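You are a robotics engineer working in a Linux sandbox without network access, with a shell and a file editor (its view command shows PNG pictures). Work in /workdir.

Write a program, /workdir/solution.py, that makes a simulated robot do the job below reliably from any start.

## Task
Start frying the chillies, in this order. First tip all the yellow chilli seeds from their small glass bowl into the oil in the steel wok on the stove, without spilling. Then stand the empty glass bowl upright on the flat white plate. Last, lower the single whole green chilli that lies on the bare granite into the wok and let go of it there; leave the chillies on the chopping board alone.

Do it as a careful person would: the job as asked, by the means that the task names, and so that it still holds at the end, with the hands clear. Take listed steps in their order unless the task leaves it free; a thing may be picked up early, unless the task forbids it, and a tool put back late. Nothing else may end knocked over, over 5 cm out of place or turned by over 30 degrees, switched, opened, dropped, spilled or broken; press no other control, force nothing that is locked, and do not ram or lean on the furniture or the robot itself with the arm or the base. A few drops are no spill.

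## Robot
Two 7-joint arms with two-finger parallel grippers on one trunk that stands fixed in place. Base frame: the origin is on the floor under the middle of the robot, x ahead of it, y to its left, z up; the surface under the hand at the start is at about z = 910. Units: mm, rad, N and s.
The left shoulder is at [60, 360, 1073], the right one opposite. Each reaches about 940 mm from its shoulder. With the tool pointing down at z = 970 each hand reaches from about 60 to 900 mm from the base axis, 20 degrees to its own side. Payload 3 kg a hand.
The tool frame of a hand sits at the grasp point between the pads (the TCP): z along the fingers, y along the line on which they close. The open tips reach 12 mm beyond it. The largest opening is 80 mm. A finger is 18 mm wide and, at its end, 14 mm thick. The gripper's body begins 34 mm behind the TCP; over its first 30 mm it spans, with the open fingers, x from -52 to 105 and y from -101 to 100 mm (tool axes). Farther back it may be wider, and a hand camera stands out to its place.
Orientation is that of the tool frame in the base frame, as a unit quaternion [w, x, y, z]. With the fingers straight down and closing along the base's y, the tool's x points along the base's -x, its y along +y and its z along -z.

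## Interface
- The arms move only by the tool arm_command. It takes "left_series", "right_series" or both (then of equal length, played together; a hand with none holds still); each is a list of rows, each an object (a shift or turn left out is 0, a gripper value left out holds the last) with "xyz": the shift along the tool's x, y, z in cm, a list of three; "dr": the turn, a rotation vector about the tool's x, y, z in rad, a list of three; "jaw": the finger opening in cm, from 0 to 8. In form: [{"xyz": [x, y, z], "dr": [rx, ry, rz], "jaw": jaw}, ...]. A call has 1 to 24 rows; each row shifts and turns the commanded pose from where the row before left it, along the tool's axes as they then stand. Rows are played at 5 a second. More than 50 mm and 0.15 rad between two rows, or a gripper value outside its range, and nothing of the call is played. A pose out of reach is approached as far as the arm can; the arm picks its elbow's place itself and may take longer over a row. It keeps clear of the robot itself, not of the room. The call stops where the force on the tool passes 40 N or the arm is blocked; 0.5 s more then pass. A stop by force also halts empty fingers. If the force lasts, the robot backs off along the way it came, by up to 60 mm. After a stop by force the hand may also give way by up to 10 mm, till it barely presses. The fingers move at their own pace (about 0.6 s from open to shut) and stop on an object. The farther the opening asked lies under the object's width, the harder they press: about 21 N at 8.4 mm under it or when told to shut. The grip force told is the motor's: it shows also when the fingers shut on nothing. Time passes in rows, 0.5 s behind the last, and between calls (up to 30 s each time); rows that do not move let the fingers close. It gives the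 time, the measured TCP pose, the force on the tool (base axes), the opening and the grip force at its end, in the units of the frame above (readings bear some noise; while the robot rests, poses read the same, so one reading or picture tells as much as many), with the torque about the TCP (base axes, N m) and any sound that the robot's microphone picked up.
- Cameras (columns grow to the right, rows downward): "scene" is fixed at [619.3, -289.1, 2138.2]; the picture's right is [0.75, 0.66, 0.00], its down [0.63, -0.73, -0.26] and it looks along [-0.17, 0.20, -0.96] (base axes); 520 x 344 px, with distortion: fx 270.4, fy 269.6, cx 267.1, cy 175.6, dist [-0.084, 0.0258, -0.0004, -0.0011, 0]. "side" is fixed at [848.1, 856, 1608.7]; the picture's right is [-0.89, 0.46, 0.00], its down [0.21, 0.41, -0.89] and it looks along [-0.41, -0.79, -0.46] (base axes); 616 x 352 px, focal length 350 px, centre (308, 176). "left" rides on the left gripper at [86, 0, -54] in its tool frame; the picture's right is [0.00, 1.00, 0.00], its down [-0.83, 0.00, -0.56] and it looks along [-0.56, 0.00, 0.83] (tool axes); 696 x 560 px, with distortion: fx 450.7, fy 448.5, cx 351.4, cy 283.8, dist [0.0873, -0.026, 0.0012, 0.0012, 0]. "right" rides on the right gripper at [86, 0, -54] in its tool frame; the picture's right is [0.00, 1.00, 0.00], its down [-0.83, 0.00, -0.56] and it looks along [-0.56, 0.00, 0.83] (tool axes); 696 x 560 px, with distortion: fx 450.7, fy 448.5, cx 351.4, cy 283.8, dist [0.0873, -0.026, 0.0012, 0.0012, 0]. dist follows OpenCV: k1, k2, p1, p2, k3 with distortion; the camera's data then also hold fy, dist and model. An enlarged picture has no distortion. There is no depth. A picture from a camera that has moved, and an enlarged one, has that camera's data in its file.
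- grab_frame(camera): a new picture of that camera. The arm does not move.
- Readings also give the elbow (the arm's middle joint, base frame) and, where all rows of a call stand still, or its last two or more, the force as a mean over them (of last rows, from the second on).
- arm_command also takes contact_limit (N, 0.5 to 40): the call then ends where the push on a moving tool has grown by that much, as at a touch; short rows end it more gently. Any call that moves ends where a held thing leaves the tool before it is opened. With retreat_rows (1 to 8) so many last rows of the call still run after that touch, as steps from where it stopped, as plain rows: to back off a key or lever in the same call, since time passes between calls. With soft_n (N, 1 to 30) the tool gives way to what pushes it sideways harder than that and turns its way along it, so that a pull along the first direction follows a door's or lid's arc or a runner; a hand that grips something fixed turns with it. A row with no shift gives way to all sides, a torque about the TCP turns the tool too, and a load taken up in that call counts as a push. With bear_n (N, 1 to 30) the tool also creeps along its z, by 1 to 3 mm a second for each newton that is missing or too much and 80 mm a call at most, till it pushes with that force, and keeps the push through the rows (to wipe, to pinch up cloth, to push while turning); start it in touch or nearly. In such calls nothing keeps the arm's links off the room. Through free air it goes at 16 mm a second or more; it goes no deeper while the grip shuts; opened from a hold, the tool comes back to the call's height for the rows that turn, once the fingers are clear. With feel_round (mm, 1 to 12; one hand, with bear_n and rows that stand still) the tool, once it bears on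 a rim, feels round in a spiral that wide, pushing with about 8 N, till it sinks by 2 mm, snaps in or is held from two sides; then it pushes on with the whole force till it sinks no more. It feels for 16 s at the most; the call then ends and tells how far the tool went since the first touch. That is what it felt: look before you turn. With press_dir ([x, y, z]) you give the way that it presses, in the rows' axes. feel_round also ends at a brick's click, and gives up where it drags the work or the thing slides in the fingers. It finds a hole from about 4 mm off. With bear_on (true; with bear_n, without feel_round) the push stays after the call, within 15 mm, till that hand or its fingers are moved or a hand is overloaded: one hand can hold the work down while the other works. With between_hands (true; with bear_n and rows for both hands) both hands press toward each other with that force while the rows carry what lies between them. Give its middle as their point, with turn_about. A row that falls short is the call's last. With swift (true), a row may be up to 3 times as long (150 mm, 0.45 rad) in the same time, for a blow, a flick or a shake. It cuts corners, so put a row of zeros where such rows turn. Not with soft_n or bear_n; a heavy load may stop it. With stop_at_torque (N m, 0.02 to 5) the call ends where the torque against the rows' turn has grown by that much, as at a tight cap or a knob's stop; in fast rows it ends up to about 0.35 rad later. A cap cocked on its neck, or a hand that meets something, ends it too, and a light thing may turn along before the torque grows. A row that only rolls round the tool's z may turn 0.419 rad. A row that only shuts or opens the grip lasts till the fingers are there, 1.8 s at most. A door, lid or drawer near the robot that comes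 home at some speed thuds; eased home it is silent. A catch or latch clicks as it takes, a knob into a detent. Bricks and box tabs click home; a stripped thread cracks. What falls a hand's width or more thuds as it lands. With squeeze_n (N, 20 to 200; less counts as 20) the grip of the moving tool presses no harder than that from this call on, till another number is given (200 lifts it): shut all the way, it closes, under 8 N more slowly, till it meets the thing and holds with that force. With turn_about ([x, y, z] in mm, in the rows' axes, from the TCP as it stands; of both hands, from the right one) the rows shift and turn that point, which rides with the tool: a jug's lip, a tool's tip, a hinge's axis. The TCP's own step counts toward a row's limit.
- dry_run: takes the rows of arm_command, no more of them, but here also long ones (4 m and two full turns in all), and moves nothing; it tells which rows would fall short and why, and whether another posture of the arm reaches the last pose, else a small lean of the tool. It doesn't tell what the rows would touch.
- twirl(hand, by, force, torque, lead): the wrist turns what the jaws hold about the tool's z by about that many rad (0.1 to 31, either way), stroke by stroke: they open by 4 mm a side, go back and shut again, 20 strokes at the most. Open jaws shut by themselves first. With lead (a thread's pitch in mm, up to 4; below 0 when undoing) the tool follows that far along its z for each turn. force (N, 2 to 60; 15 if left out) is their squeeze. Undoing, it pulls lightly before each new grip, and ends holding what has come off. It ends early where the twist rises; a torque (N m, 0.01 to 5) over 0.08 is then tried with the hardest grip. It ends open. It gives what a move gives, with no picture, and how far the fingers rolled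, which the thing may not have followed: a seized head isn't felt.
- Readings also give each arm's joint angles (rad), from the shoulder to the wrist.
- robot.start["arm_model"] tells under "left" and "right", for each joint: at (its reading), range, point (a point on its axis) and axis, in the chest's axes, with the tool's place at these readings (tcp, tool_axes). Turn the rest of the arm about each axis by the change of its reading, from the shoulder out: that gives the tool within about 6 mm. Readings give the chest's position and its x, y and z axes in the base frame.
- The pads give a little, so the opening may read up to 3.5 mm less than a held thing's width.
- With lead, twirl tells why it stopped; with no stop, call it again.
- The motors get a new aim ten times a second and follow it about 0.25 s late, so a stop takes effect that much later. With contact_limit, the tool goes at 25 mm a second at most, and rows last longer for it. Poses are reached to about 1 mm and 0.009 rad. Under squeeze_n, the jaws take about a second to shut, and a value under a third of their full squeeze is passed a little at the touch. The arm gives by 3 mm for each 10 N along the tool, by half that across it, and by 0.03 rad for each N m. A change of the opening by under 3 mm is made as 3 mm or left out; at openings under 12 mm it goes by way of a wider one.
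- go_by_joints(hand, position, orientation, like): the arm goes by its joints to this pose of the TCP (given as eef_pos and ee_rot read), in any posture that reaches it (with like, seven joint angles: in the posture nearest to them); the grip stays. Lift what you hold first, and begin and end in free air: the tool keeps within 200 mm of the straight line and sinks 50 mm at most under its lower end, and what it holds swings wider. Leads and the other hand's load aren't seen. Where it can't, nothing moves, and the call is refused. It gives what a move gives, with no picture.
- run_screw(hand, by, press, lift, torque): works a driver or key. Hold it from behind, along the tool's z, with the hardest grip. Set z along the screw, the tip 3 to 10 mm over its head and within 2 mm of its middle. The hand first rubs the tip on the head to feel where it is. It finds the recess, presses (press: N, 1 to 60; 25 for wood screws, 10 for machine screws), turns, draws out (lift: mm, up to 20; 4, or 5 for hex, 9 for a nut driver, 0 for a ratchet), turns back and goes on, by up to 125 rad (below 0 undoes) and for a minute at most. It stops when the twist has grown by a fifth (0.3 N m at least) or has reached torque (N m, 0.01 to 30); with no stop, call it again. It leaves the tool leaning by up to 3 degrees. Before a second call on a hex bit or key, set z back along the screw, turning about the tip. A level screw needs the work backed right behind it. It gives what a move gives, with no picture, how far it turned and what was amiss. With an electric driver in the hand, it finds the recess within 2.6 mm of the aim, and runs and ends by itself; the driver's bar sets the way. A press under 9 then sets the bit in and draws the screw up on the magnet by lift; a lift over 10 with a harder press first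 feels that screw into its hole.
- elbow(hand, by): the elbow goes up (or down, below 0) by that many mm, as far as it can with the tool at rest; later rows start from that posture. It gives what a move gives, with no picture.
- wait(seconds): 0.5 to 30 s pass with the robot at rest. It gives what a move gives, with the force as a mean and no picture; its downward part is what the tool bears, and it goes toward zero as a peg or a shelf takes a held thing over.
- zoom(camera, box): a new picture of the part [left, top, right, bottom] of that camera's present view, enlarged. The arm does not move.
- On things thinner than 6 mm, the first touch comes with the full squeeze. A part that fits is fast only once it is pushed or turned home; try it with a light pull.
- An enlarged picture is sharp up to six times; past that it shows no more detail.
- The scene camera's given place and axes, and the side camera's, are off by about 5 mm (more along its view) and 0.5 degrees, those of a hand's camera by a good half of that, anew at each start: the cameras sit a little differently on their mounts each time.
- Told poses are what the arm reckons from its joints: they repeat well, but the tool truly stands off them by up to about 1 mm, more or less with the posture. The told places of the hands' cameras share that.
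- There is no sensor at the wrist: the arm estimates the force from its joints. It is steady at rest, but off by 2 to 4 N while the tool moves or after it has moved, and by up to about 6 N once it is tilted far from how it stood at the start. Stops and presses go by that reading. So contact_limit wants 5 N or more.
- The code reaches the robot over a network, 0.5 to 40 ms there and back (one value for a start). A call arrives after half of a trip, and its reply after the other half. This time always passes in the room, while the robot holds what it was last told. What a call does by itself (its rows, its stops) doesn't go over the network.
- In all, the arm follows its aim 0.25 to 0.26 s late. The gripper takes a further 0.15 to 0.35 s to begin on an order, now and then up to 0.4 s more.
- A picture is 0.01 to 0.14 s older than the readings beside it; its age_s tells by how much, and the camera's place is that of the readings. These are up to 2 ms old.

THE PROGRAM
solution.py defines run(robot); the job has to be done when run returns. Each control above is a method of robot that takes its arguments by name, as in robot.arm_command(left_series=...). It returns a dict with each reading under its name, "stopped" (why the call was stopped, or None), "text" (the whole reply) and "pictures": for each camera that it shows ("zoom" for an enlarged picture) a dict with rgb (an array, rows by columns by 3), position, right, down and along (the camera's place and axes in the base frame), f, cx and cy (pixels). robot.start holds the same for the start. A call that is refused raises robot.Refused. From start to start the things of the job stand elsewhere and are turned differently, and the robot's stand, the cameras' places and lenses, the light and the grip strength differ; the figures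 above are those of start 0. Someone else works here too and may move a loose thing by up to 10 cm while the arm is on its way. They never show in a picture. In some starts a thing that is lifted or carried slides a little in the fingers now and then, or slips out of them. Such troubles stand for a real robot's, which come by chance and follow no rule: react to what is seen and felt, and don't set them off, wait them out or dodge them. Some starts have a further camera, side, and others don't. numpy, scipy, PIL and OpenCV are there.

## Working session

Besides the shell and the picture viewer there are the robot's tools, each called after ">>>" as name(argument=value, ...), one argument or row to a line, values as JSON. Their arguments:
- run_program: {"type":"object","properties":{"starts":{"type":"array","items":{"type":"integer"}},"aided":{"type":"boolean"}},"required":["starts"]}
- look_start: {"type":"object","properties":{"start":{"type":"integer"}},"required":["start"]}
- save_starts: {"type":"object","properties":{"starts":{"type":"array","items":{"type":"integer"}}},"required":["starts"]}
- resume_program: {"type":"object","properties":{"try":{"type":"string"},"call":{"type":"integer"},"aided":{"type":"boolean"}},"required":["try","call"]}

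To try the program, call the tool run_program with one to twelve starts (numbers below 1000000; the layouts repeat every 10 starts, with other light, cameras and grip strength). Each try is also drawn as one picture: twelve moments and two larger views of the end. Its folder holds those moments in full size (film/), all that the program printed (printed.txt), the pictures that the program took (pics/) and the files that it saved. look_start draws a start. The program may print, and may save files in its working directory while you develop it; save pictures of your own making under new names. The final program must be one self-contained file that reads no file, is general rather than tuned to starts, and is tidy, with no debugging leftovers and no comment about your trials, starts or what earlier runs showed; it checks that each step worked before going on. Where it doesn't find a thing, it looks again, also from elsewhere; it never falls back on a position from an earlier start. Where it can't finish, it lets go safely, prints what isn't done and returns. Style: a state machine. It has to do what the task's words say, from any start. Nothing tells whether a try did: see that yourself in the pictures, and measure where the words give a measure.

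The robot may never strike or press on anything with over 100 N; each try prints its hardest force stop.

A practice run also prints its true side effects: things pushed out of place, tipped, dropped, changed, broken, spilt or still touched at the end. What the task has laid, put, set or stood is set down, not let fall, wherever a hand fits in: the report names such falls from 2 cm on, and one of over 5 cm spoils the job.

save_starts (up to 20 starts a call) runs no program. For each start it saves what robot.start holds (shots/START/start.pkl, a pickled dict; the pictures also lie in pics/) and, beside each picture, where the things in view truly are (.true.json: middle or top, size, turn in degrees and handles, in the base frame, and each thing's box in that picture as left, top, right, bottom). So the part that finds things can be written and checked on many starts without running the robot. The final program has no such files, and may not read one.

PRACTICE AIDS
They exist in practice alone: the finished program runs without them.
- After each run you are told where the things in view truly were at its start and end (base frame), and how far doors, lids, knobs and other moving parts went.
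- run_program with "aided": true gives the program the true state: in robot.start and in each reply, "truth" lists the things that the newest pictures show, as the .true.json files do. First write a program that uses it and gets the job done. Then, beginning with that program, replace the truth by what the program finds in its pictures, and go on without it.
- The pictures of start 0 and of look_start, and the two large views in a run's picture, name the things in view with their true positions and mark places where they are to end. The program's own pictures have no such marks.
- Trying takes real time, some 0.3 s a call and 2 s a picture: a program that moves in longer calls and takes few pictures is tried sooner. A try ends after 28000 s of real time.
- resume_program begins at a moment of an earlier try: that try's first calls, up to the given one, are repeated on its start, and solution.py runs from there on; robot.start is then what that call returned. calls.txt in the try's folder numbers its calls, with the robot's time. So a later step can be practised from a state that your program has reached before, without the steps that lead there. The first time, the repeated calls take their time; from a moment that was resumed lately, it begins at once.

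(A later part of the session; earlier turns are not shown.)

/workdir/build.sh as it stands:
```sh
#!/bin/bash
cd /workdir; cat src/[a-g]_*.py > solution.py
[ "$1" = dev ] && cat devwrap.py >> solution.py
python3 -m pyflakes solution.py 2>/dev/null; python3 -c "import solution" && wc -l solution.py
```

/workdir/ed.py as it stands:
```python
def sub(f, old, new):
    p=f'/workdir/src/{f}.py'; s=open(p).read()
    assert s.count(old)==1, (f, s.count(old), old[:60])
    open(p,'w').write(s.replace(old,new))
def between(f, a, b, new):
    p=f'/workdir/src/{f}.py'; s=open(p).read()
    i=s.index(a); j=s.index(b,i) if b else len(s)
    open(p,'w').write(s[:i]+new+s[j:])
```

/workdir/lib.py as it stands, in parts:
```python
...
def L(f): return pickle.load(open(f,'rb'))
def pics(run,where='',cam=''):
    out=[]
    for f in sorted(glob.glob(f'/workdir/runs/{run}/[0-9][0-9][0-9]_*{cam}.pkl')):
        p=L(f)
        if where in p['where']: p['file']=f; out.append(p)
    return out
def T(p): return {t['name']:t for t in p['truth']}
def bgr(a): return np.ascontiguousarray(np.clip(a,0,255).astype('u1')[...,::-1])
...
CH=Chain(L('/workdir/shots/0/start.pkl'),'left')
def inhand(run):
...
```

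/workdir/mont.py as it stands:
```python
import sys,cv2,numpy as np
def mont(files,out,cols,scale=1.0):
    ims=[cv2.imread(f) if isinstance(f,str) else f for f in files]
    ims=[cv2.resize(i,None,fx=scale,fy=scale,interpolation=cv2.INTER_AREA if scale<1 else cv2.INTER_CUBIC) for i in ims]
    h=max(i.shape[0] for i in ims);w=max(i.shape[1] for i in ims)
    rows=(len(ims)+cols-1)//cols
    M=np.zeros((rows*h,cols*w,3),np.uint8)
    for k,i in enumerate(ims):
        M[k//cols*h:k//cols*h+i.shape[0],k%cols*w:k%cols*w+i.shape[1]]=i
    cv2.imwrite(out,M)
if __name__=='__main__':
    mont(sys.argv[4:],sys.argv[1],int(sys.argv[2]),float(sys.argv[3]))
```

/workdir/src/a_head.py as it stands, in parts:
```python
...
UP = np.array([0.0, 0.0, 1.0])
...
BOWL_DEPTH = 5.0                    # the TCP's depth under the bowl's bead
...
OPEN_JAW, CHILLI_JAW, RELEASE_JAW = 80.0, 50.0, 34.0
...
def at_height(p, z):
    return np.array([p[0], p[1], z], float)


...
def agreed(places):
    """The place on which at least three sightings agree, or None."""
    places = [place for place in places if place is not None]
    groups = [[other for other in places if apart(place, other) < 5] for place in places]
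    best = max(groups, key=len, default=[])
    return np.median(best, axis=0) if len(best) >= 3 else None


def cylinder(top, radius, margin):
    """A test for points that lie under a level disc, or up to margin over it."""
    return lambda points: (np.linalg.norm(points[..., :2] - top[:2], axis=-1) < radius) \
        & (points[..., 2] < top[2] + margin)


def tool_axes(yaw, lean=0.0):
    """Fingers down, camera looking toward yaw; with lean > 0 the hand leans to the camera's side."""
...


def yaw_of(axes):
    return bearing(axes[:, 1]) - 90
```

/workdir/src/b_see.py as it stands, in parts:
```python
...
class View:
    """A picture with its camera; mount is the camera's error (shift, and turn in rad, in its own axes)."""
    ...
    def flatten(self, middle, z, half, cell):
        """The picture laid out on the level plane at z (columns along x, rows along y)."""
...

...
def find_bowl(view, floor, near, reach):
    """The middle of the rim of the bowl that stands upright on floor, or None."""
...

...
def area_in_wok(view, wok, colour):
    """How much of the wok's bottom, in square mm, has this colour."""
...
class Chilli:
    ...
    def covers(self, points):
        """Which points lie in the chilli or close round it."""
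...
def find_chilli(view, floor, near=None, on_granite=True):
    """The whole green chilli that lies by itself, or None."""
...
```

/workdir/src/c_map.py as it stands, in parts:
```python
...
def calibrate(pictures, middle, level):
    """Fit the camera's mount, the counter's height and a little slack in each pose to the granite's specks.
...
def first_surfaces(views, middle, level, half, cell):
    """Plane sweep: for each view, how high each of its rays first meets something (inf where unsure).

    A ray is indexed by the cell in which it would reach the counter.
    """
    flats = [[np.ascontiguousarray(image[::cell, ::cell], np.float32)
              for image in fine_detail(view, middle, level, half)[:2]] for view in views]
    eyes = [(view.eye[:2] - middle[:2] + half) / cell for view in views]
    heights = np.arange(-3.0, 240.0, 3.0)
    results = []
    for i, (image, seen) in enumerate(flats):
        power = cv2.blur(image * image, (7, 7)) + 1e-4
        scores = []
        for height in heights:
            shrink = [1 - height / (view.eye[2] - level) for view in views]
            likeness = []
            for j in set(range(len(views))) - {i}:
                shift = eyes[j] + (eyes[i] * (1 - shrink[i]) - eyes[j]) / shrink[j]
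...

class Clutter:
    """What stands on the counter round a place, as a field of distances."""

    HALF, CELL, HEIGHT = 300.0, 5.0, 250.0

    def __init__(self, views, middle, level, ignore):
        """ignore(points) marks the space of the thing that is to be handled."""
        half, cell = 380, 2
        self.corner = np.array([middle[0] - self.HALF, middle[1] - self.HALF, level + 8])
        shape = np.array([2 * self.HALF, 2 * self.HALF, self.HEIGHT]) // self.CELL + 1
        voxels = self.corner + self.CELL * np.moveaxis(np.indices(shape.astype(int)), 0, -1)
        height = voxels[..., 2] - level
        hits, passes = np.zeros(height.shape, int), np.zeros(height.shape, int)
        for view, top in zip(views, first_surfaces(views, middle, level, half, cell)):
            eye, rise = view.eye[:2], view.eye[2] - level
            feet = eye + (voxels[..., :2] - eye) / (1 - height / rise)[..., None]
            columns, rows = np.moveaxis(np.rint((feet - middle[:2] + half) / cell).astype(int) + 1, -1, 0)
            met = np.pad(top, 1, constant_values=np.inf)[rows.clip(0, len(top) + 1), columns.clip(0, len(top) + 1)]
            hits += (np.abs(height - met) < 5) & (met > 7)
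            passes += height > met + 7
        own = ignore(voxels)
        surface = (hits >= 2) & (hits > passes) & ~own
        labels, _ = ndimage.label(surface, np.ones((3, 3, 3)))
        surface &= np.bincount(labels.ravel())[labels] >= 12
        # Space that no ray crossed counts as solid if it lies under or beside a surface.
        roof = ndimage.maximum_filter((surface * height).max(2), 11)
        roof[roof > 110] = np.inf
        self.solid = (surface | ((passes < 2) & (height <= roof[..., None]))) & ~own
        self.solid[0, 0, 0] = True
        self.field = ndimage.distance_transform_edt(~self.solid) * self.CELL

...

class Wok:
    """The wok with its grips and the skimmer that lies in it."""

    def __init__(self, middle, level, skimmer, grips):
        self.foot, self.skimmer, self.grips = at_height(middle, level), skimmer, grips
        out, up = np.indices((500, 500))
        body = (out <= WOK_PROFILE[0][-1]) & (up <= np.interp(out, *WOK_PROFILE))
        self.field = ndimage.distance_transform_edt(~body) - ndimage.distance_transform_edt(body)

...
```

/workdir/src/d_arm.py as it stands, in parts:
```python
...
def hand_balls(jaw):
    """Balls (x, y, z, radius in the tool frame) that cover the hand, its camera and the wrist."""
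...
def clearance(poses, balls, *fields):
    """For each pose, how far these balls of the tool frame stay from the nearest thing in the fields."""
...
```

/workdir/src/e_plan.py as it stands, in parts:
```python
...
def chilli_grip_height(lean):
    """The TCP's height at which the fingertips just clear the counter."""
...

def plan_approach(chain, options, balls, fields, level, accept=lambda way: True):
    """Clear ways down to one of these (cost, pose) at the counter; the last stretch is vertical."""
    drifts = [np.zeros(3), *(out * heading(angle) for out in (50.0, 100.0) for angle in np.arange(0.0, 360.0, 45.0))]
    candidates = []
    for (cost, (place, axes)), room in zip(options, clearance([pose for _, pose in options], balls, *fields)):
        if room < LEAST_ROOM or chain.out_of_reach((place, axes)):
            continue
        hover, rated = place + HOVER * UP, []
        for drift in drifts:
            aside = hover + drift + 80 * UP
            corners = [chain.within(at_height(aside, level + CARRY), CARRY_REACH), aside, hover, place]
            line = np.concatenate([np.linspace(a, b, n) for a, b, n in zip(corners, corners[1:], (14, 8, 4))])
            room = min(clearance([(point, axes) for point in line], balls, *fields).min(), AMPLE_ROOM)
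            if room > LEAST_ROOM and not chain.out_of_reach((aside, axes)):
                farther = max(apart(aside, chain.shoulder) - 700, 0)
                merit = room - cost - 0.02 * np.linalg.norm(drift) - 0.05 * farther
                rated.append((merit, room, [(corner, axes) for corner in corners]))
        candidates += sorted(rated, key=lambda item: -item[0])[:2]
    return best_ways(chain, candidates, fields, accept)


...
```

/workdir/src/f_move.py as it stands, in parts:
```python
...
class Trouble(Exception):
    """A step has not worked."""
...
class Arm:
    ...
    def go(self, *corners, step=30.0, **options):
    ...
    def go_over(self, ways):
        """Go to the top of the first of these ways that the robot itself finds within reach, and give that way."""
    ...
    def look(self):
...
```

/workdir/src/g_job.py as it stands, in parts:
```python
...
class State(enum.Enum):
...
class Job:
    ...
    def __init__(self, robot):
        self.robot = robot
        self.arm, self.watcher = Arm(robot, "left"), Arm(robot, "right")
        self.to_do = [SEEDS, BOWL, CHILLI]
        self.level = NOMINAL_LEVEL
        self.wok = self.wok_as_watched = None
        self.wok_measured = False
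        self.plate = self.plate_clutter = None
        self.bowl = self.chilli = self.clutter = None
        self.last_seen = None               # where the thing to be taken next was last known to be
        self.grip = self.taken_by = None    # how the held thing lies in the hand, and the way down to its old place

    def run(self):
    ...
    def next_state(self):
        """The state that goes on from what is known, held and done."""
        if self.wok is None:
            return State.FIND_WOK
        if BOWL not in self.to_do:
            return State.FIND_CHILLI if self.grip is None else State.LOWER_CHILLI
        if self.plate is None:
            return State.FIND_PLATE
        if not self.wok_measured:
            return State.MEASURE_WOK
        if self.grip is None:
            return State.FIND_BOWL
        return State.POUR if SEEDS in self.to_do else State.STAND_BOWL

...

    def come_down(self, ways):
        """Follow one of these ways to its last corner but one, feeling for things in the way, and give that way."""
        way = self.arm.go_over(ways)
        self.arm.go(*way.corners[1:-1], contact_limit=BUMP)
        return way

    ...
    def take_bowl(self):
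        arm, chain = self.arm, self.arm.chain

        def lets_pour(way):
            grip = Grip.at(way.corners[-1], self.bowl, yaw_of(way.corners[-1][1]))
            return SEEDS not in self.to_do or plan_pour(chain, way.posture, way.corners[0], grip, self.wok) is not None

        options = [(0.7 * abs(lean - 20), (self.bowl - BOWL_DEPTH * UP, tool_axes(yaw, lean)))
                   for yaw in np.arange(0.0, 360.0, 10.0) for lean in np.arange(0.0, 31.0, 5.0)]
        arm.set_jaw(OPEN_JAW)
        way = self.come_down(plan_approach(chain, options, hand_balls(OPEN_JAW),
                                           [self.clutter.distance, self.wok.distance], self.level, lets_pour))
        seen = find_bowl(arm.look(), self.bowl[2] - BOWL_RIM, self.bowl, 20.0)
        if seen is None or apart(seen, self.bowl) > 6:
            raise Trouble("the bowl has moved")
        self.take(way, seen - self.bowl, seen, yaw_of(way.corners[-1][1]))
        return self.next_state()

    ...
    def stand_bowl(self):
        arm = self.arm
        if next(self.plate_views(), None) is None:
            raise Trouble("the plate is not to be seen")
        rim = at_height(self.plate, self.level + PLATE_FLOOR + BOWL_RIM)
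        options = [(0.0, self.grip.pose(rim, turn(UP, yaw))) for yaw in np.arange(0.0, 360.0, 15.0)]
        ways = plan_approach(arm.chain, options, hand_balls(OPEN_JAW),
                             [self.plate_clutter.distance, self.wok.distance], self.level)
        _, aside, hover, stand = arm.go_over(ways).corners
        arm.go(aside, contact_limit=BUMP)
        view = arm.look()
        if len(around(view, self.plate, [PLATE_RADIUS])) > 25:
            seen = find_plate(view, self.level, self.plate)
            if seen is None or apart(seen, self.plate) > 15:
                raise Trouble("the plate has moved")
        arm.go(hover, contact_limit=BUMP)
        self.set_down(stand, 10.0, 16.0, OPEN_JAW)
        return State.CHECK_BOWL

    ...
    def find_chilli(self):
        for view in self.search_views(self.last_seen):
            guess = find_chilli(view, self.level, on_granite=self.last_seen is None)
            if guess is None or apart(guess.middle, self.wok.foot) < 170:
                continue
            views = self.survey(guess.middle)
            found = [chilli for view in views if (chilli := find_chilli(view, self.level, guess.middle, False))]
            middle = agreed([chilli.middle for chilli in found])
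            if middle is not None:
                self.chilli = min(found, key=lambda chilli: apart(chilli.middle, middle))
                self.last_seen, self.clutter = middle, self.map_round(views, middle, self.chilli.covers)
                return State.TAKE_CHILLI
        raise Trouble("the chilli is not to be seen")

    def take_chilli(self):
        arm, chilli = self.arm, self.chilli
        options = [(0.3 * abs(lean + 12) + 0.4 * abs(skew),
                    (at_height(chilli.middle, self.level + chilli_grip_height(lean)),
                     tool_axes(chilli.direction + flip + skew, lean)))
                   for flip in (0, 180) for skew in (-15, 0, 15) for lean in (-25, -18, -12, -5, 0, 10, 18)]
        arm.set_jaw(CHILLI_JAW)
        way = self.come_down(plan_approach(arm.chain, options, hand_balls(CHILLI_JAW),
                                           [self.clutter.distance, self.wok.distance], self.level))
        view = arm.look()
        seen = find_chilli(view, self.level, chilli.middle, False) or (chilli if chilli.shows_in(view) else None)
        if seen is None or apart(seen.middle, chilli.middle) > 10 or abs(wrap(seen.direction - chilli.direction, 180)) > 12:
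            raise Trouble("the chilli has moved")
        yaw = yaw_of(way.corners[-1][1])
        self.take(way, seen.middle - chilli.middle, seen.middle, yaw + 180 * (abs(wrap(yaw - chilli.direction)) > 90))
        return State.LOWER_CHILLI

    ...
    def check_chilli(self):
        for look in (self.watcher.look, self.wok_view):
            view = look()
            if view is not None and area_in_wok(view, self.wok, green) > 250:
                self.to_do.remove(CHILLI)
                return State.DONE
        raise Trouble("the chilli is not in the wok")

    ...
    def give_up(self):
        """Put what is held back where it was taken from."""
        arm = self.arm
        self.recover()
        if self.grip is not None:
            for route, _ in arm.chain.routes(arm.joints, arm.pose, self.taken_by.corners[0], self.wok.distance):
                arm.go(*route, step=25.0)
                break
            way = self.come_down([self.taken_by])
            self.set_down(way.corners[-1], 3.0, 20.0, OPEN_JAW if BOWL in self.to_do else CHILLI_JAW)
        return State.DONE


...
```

```bash
cd /workdir && cat > t2.py <<'E'
from lib import *
run='009_start7'
P=pics(run,'find_chilli/survey'); print(len(P))
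t=T(P[0]); c=np.array(t['chilli']['centre']); wok=Wok(np.array([622,-210,0.]),910.,219.,91.)
ims=[]
for k in range(3):
    V,m,z=calibrate(P[6*k:6*k+6],c,910.); found=[x for v in V if (x:=find_chilli(v,z,c,False))]
    ch=found[0]; print(z,m,[(x.middle.round(1),round(x.direction)) for x in found]); print(np.array([v.eye for v in V]).round())
    C=Clutter(V,ch.middle,z,lambda p: ch.covers(p)|wok.covers(p))
    H=(C.solid*np.arange(1,C.solid.shape[2]+1)).max(2)*5
    ims.append(cv2.resize(cv2.applyColorMap(H.T.astype('u1'),cv2.COLORMAP_TURBO),None,fx=4,fy=4,interpolation=0))
    options = [(0.3 * abs(lean + 12) + 0.4 * abs(skew),(at_height(ch.middle, z + chilli_grip_height(lean)),tool_axes(ch.direction + flip + skew, lean))) for flip in (0, 180) for skew in (-15, 0, 15) for lean in (-25, -18, -12, -5, 0, 10, 18)]
    print(clearance([p for _,p in options],hand_balls(50),C.distance).reshape(6,7).round())
    print([(round(w.merit,1),w.posture) for w in plan_approach(CH,options,hand_balls(50),[C.distance,wok.distance],z)])
print(CH.low,CH.high)
cv2.imwrite('v/a.png',np.vstack([np.hstack(ims),cv2.resize(np.hstack([bgr(p['rgb']) for p in P[:6:2]]),(ims[0].shape[1]*3,390))]))
E
python3 t2.py
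```

```text
18
909.7323117274495 [ 2.2  -2.34 -0.02 -0.   -0.   -0.  ] [(array([289.9, 159.4, 918.7]), -105), (array([290. , 161.3, 918.7]), -106), (array([288.7, 161.1, 918.7]), -106), (array([289.7, 160.4, 918.7]), -106), (array([289.2, 160.2, 918.7]), -105), (array([291. , 162.4, 918.7]), -106)]
[[ 264.  171. 1331.]
 [ 349.  338. 1329.]
 [ 415.  177. 1329.]
 [ 275.  159. 1331.]
 [ 266.   17. 1330.]
 [ 204.   74. 1330.]]
[[-11. -11. -11. -11. -11. -11. -11.]
 [-11. -11. -11. -11. -11. -11. -11.]
 [ -9.  -9.  -9.  -9. -11. -11. -11.]
 [-11. -11. -11. -11. -11. -11. -11.]
 [-11. -11. -11. -11. -11. -11. -11.]
 [-11. -11. -11. -11. -11.  -9.  -9.]]
[]
909.6731696780273 [ 2.3  -2.49 -0.15 -0.   -0.   -0.  ] [(array([290.4, 160.2, 918.7]), -105), (array([290. , 161. , 918.7]), -106), (array([288.7, 161.1, 918.7]), -106), (array([290. , 161.2, 918.7]), -106), (array([289.7, 160.9, 918.7]), -106), (array([291.1, 162. , 918.7]), -106)]
[[ 272.  180. 1330.]
 [ 361.  341. 1328.]
 [ 432.  181. 1328.]
 [ 293.  158. 1330.]
 [ 289.   16. 1329.]
 [ 203.   66. 1330.]]
[[ 4.  4.  5.  5.  5.  6.  5.]
 [11. 12. 12. 12. 13. 13. 11.]
 [20. 20. 20. 21. 21. 21. 14.]
 [ 3.  5.  6.  5.  5.  5.  4.]
 [ 8. 11. 13. 13. 13. 12. 12.]
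 [11. 16. 20. 21. 21. 20. 20.]]
[(np.float64(5.9), array([ 0.76, -0.58,  0.11,  2.17, -0.24,  1.86, -0.77])), (np.float64(5.7), array([ 0.74, -0.64,  0.08,  2.21, -0.17,  1.79, -0.79])), (np.float64(5.7), array([ 0.73, -0.69,  0.06,  2.25, -0.12,  1.72, -0.81])), (np.float64(4.7), array([ 0.7 , -0.53,  0.05,  2.14, -0.21,  1.74, -0.85])), (np.float64(4.7), array([ 0.69, -0.58,  0.02,  2.18, -0.15,  1.68, -0.88])), (np.float64(1.5), array([ 0.72, -0.75,  0.02,  2.3 , -0.05,  1.65, -0.84]))]
909.6610441078099 [ 2.18 -2.43 -0.04 -0.   -0.   -0.  ] [(array([289.9, 159.9, 918.7]), -105), (array([289.7, 161.3, 918.7]), -106), (array([288.4, 161. , 918.7]), -106), (array([289.6, 160.9, 918.7]), -106), (array([289.2, 160.6, 918.7]), -106), (array([290.9, 162.3, 918.7]), -106)]
[[ 272.  180. 1330.]
 [ 361.  340. 1329.]
 [ 432.  182. 1329.]
 [ 293.  159. 1330.]
 [ 289.   16. 1329.]
 [ 203.   67. 1330.]]
[[ 9.  9. 10. 10.  8.  5.  3.]
 [16. 17. 17. 17. 17. 14. 10.]
 [24. 25. 25. 25. 26. 19. 10.]
 [ 1.  3.  5.  7.  8. 10.  9.]
 [ 8. 10. 13. 16. 17. 17. 17.]
 [11. 16. 19. 24. 26. 25. 25.]]
[(np.float64(10.8), array([ 0.76, -0.58,  0.11,  2.17, -0.24,  1.86, -0.77])), (np.float64(10.6), array([ 0.74, -0.64,  0.08,  2.21, -0.17,  1.79, -0.79])), (np.float64(10.5), array([ 0.74, -0.69,  0.06,  2.25, -0.12,  1.72, -0.81])), (np.float64(9.6), array([ 0.7 , -0.53,  0.05,  2.14, -0.21,  1.74, -0.85])), (np.float64(9.5), array([ 0.69, -0.58,  0.02,  2.18, -0.15,  1.68, -0.88]))]
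[-2.86 -1.73 -2.86  0.1  -2.86 -0.58 -3.65] [2.86 1.73 2.86 3.04 2.86 3.12 2.08]
```

View /workdir/v/a.png

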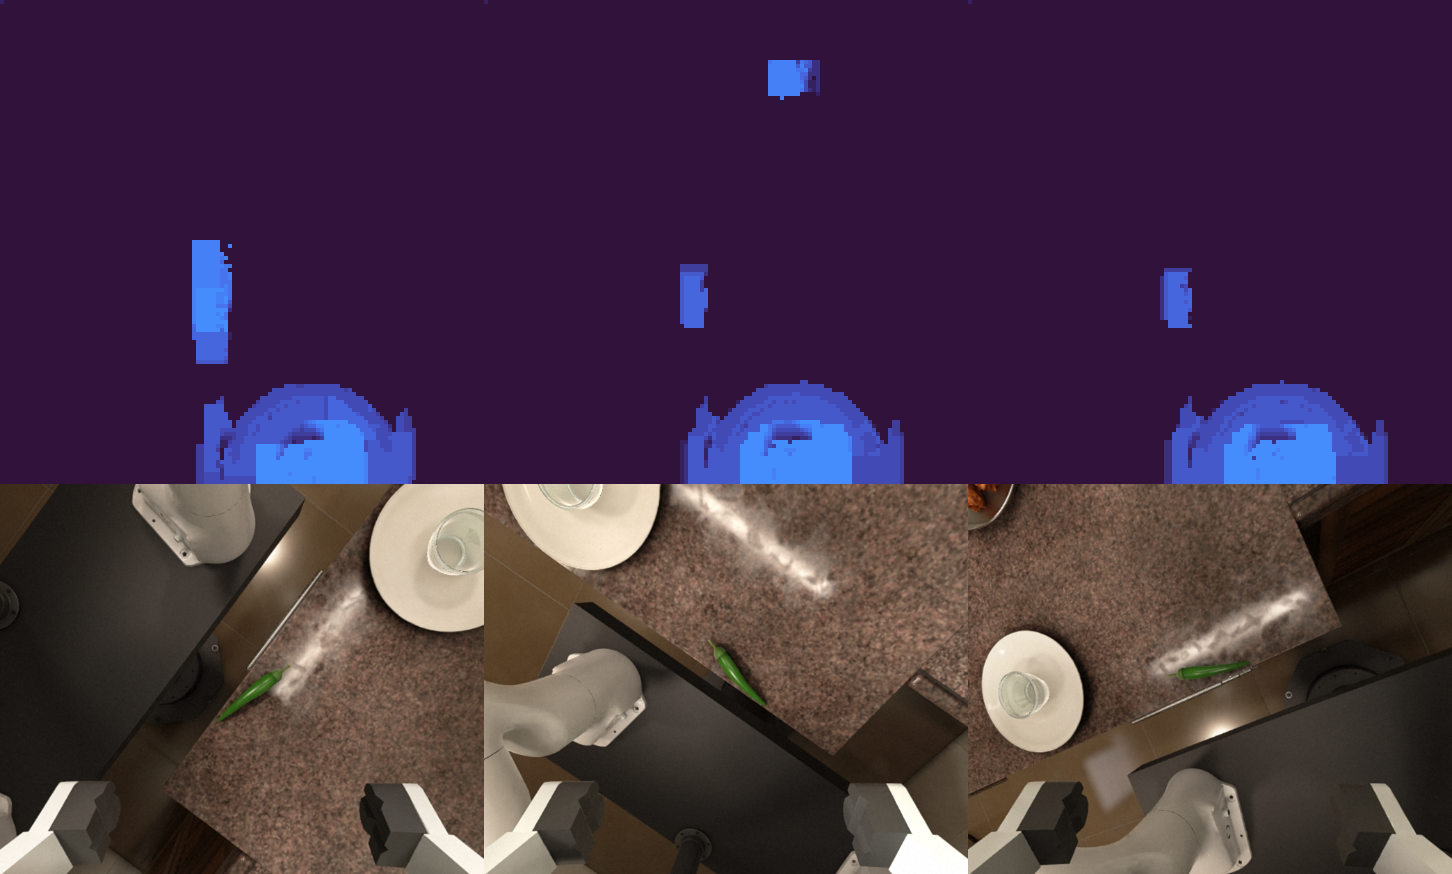

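```bash
cd /workdir && cat > t2.py <<'E'
from lib import *
import lib
run='009_start7'
P=pics(run,'find_chilli/survey')
t=T(P[0]); c=np.array(t['chilli']['centre'])
V,m,z=calibrate(P[:6],c,910.)
rows=[]
src=open('src/c_map.py').read()
for lo in (-3,-150):
    exec(src.replace('np.arange(-3.0, 240.0, 3.0)',f'np.arange({lo}, 240.0, 3.0)'),lib.__dict__)
    t0=time.time(); S=lib.first_surfaces(V,c,z,380,2); print(time.time()-t0)
    ims=[]
    for s in S:
        im=cv2.applyColorMap(np.clip((np.where(np.isfinite(s),s,0)+100)*1.0,0,255).astype('u1'),cv2.COLORMAP_TURBO); im[~np.isfinite(s)]=0
        ims.append(cv2.resize(im[110:290,130:260],None,fx=2,fy=2,interpolation=0))
    rows.append(np.hstack(ims))
rows.append(np.hstack([bgr(v.flatten(c,z,380,1.0)[0][220:580,260:520]) for v in V]))
cv2.imwrite('v/a.png',np.vstack(rows))
E
python3 t2.py
```

```text
6.853862285614014
10.269262075424194
```

View /workdir/v/a.png

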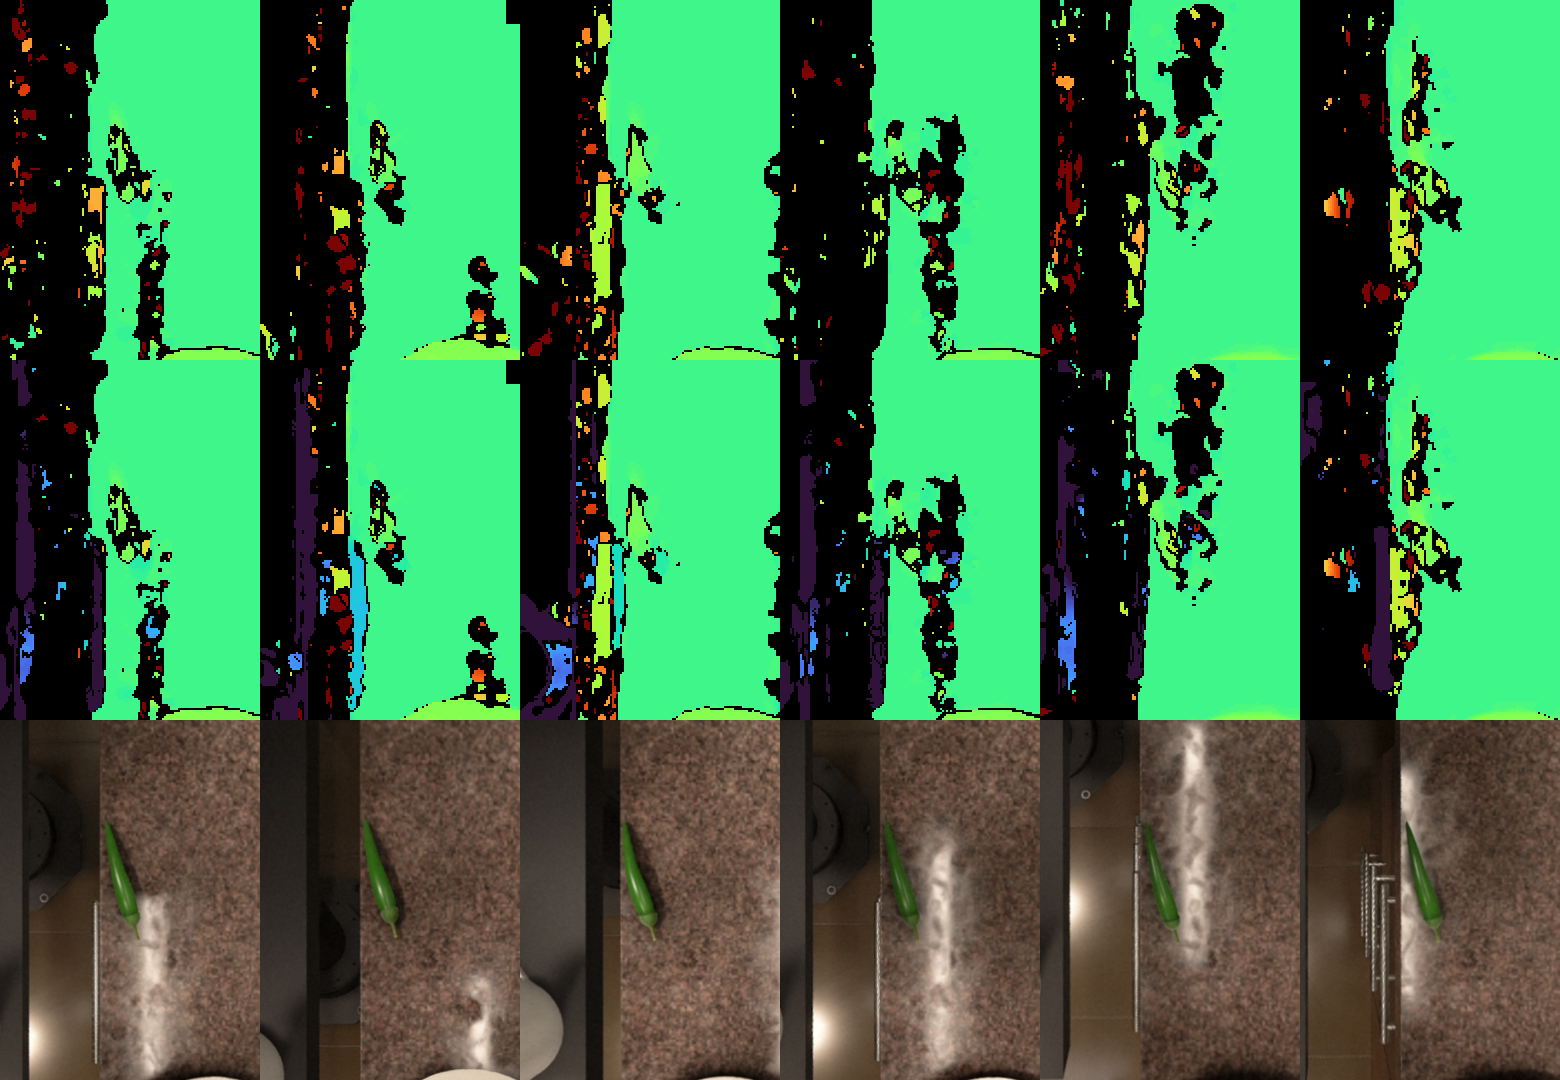

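```bash
cd /workdir && python3 - <<'E'
from ed import *
sub('c_map','    heights = np.arange(-3.0, 240.0, 3.0)\n','    heights = np.arange(-150.0, 240.0, 3.0)     # from below the counter, for what shows beyond its edge\n')
between('c_map','        self.solid = (surface','class Wok','''        likely = (surface | ((passes < 2) & (height <= roof[..., None]))) & ~own
        certain = surface & (hits >= 3)
        likely[0, 0, 0] = certain[0, 0, 0] = True
        self.likely, self.certain = (ndimage.distance_transform_edt(~solid) * self.CELL for solid in (likely, certain))

    def look_up(self, field, points):
        cells = np.moveaxis((points - self.corner) / self.CELL, -1, 0)
        beyond = np.maximum(points[..., 2] - self.corner[2] - self.HEIGHT, 0)
        return np.hypot(ndimage.map_coordinates(field, cells, order=1, mode="nearest"), beyond) \\
            + 1e3 * (np.abs(points[..., :2] - self.corner[:2] - self.HALF).max(-1) > self.HALF)

    def distance(self, points):
        """How far these points are from anything that may be there."""
        return self.look_up(self.likely, points)

    def bold_distance(self, points):
        """The same, but the fingers may feel their way into space that is only doubtful."""
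        return np.minimum(self.look_up(self.certain, points), self.distance(points) + 18)


''')
sub('g_job','''    def come_down(self, ways):''','''    def ways_down(self, options, jaw, clutter, accept=lambda way: True):
        """Clear ways to one of these (cost, pose); if there is none, ways past what is certainly there."""
        for field in (clutter.distance, clutter.bold_distance):
            ways = plan_approach(self.arm.chain, options, hand_balls(jaw), [field, self.wok.distance], self.level, accept)
            if ways:
                break
        return ways

    def come_down(self, ways):''')
sub('e_plan','level, accept=lambda way: True):','level, accept):')
between('g_job','        way = self.come_down(plan_approach(chain','        seen = find_bowl(arm.look()','''        way = self.come_down(self.ways_down(options, OPEN_JAW, self.clutter, lets_pour))
''')
between('g_job','        ways = plan_approach(arm.chain','        arm.go(aside','''        _, aside, hover, stand = arm.go_over(self.ways_down(options, OPEN_JAW, self.plate_clutter)).corners
''')
between('g_job','        way = self.come_down(plan_approach(arm.chain','        view = arm.look()\n        seen = find_chilli','''        way = self.come_down(self.ways_down(options, CHILLI_JAW, self.clutter))
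''')
E
cat > t2.py <<'E'
from lib import *
from multiprocessing import Pool
def one(a):
    run,what,k=a
    P=pics(run,f'find_{what}/survey')[6*k:6*k+6]
    t=T(P[0]); c=np.array(t['chilli' if what=='chilli' else 'chilli seed bowl']['centre'])
    w=[T(p)['steel kadai']['centre'] for p in pics(run,'find_wok') if 'steel kadai' in T(p)][0]; wok=Wok(np.array(w),910.,219.,91.)
    V,m,z=calibrate(P,c,910.)
    if what=='chilli':
        ch=[x for v in V if (x:=find_chilli(v,z,c,False))][0]; own=ch.covers; mid=ch.middle; jaw=50
        options = [(0.3 * abs(lean + 12) + 0.4 * abs(skew),(at_height(ch.middle, z + chilli_grip_height(lean)),tool_axes(ch.direction + flip + skew, lean))) for flip in (0, 180) for skew in (-15, 0, 15) for lean in (-25, -18, -12, -5, 0, 10, 18)]
    else:
        mid=agreed([find_bowl(v,z,c,40.) for v in V]); own=cylinder(mid,52,21); jaw=80
        options = [(0.7 * abs(lean - 20), (mid - BOWL_DEPTH * UP, tool_axes(yaw, lean))) for yaw in np.arange(0.0, 360.0, 10.0) for lean in np.arange(0.0, 31.0, 5.0)]
    C=Clutter(V,mid,z,lambda p: own(p)|wok.covers(p))
    out=[]; ims=[]
    for F,f in ((C.likely,C.distance),(C.certain,C.bold_distance)):
        H=((F==0)*np.arange(1,F.shape[2]+1)).max(2)*5
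        ims.append(cv2.resize(cv2.applyColorMap(H.T.astype('u1'),cv2.COLORMAP_TURBO),None,fx=2,fy=2,interpolation=0))
        out.append([(round(float(w.merit),1),round(yaw_of(w.corners[-1][1]))) for w in plan_approach(CH,options,hand_balls(jaw),[f,wok.distance],z,lambda w:True)[:3]])
    return a,out,np.vstack(ims)
if __name__=='__main__':
    jobs=[('009_start7','chilli',k) for k in range(3)]+[(f'009_start{s}','chilli',0) for s in (2,9,10)]+[(f'009_start{s}','bowl',0) for s in (2,3,6,7,9,10)]
    R=Pool(min(6,os.cpu_count())).map(one,jobs)
    for a,o,_ in R: print(a,o)
    cv2.imwrite('v/a.png',np.vstack([np.hstack([r[2] for r in R[i:i+6]]) for i in (0,6)]))
E
nproc; time python3 t2.py
```

```text
2
('009_start7', 'chilli', 0) [[(15.4, -105), (15.3, -105), (15.3, -105)], [(15.4, -105), (15.3, -105), (15.3, -105)]]
('009_start7', 'chilli', 1) [[(10.9, -90), (10.7, -90), (10.5, -90)], [(15.4, -105), (15.2, -105), (15.2, -105)]]
('009_start7', 'chilli', 2) [[(15.3, -105), (15.2, -105), (15.2, -105)], [(15.3, -105), (15.2, -105), (15.2, -105)]]
('009_start2', 'chilli', 0) [[(-11.3, -88), (-11.3, -88), (-18.0, -88)], [(-0.0, -88), (-1.0, -88), (-2.1, -73)]]
('009_start9', 'chilli', 0) [[(25.0, -88), (24.0, -88), (23.2, -268)], [(25.0, -88), (24.0, -88), (23.2, -268)]]
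('009_start10', 'chilli', 0) [[(25.0, -6), (24.0, -6), (23.2, -6)], [(25.0, -6), (24.0, -6), (23.2, -6)]]
('009_start2', 'bowl', 0) [[(25.0, 0), (25.0, 10), (25.0, 20)], [(25.0, 0), (25.0, 10), (25.0, 20)]]
('009_start3', 'bowl', 0) [[(-3.0, -40), (-4.2, -40), (-6.1, -40)], [(6.6, -40), (5.4, -40), (1.6, -40)]]
('009_start6', 'bowl', 0) [[(18.3, -90), (18.3, -90), (17.5, -80)], [(18.3, -90), (18.3, -90), (17.5, -80)]]
('009_start7', 'bowl', 0) [[(25.0, -120), (25.0, -110), (24.0, -120)], [(25.0, -120), (25.0, -110), (24.2, -100)]]
('009_start9', 'bowl', 0) [[(8.5, -90), (8.1, -80), (7.9, -90)], [(8.5, -90), (8.1, -80), (7.9, -90)]]
('009_start10', 'bowl', 0) [[(25.0, 0), (25.0, 10), (25.0, 40)], [(25.0, 0), (25.0, 10), (25.0, 40)]]
real	2m7.135s
user	3m50.393s
sys	0m8.744s
```

View /workdir/v/a.png

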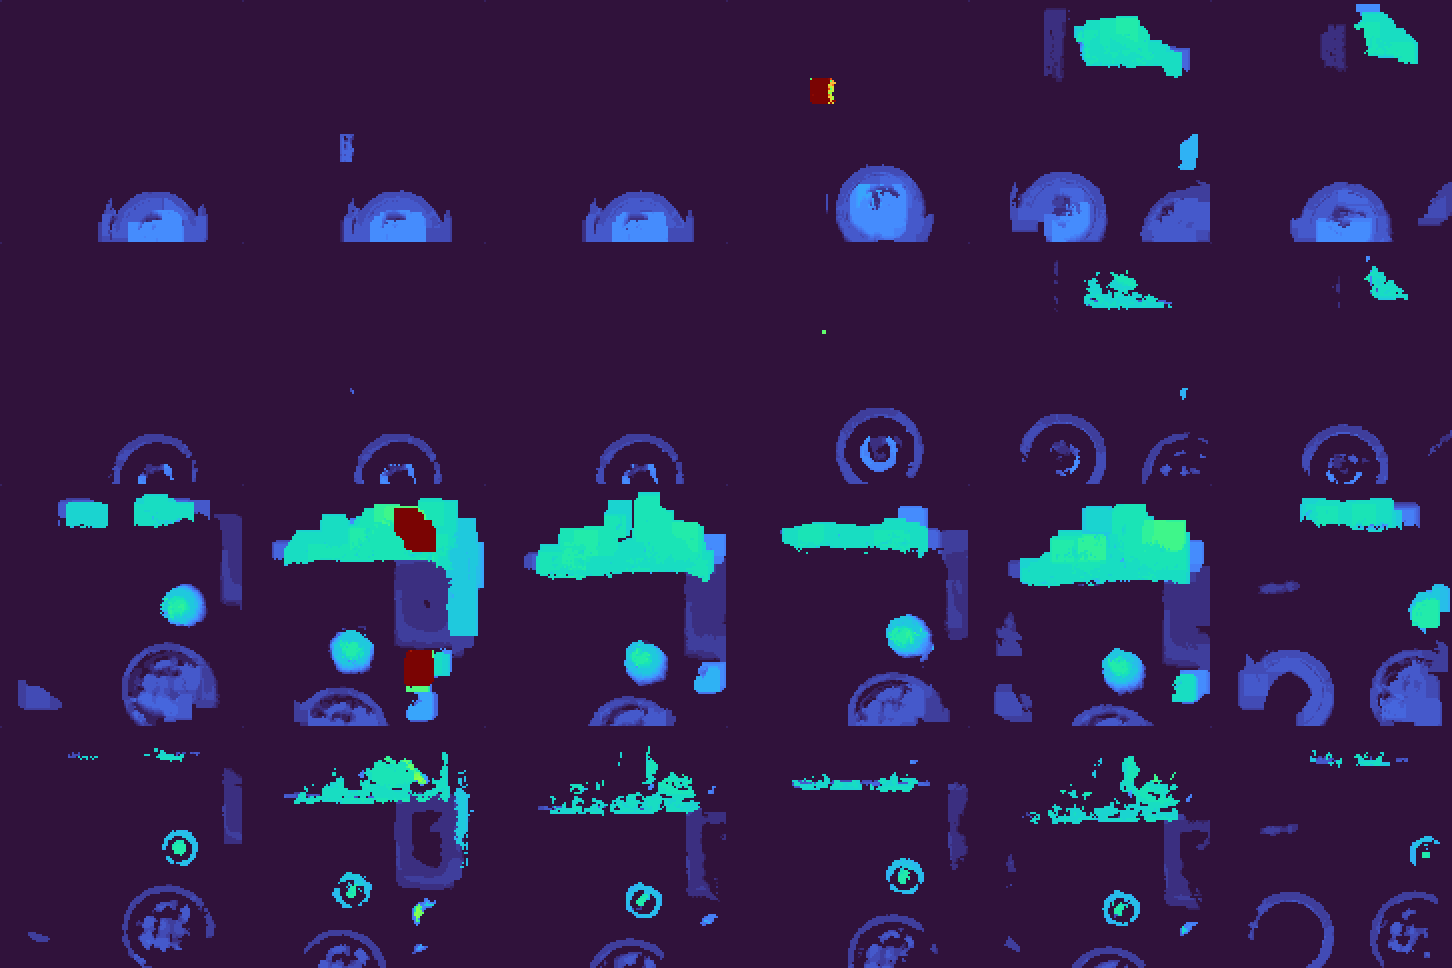

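```bash
cd /workdir && python3 - <<'E'
from ed import *
sub('c_map','''        surface = (hits >= 2) & (hits > passes) & ~own
        labels, _ = ndimage.label(surface, np.ones((3, 3, 3)))
        surface &= np.bincount(labels.ravel())[labels] >= 12
''','''        surface = without_specks((hits >= 2) & (hits > passes) & ~own)
''')
sub('c_map','certain = surface & (hits >= 3)','certain = without_specks(surface & (hits >= 3))')
sub('c_map','class Clutter:','''def without_specks(solid):
    labels, _ = ndimage.label(solid, np.ones((3, 3, 3)))
    return solid & (np.bincount(labels.ravel())[labels] >= 12)


class Clutter:''')
sub('g_job','''            guess = find_chilli(view, self.level, on_granite=self.last_seen is None)
''','''            guess = find_chilli(view, self.level)
            if guess is None and self.last_seen is not None:
                guess = find_chilli(view, self.level, self.last_seen, on_granite=False)
''')
sub('g_job','''            return State.FIND_CHILLI if self.grip is None else State.LOWER_CHILLI
''','''            if self.grip is not None:
                return State.LOWER_CHILLI
            return State.FIND_CHILLI if self.taken_by is None else State.CHECK_CHILLI
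''')
sub('g_job','''                self.last_seen = None
                return State.FIND_CHILLI''','''                self.last_seen = self.taken_by = None
                return State.FIND_CHILLI''')
sub('g_job','''        raise Trouble("the chilli is not in the wok")''','''        self.taken_by = None
        raise Trouble("the chilli is not in the wok")''')
E
./build.sh dev
cat > t2.py <<'E'
from lib import *
for run in sorted(os.listdir('runs')):
    if not run.startswith('009'): continue
    o=[]
    for p in pics(run):
        if any(k in p['where'] for k in('wok_has_moved','check_chilli','measure_wok')) or p['where'].startswith('pour/look') and 'right' in p['file']:
            wok=Wok(np.array(T(p)['steel kadai']['centre']),910.,219.,91.); v=View(p)
            o.append((p['where'][:6],area_in_wok(v,wok,green),area_in_wok(v,wok,yellow)))
    print(run,o); print('   ',list(inhand(run)))
print([ 'side' in L(f)['pictures'] for f in sorted(glob.glob('shots/*/start.pkl'))])
E
python3 t2.py
```

```text
1405 solution.py
009_start10 [('measur', 0, 11), ('pour/w', 0, 0), ('pour/l', 0, 1236), ('lower_', 0, 1771), ('check_', 2686, 1261)]
    [('pour/lo', [4, 0, 12], 1, 70.7), ('pour/lo', [4, 0, 12], 0, 70.7), ('stand_b', [3, 1, 11], 28, 70.7), ('stand_b', [4, 0, 12], 0, 70.7)]
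009_start2 [('measur', 0, 8), ('pour/w', 0, 1), ('pour/l', 0, 1372), ('lower_', 0, 1330), ('check_', 2131, 670)]
    [('pour/lo', [2, 0, 14], 1, 70.9), ('pour/lo', [2, 0, 15], 2, 70.7), ('stand_b', [1, 0, 14], 25, 70.7), ('stand_b', [2, 0, 14], 1, 70.7)]
009_start3 [('measur', 0, 4), ('pour/w', 0, 0), ('pour/l', 0, 1183), ('lower_', 0, 1453), ('check_', 2526, 851)]
    [('pour/lo', [7, -1, 10], 0, 70.7), ('pour/lo', [7, -1, 10], 0, 70.7), ('stand_b', [7, -1, 10], 30, 70.7), ('stand_b', [7, -1, 10], 1, 70.7)]
009_start6 [('measur', 0, 0), ('pour/w', 0, 0), ('pour/l', 0, 925), ('lower_', 0, 1102), ('check_', 1673, 688)]
    [('pour/lo', [4, 0, 10], 0, 70.2), ('pour/lo', [4, -1, 10], 0, 70.2), ('stand_b', [4, 1, 10], 24, 70.2), ('stand_b', [3, 0, 10], 0, 70.2)]
009_start7 [('measur', 0, 4), ('pour/w', 0, 0), ('pour/l', 0, 1011), ('lower_', 0, 1073), ('check_', 1928, 644)]
    [('pour/lo', [4, 0, 12], 0, 71.4), ('pour/lo', [4, 0, 12], 0, 71.0), ('stand_b', [3, 0, 12], 32, 71.0), ('stand_b', [4, 1, 11], 0, 71.0)]
009_start9 [('measur', 0, 0), ('pour/w', 0, 0), ('pour/l', 0, 1656), ('lower_', 0, 1587), ('check_', 2325, 1070)]
    [('pour/lo', [6, 0, 11], 0, 70.7), ('pour/lo', [7, 0, 10], 0, 70.7), ('stand_b', [6, 0, 10], 37, 70.7), ('stand_b', [7, 1, 10], 0, 70.7)]
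[True, True, True, True, True, True, True, True, True, True, True, True, True, True, True, True, True, True, True, True]
```

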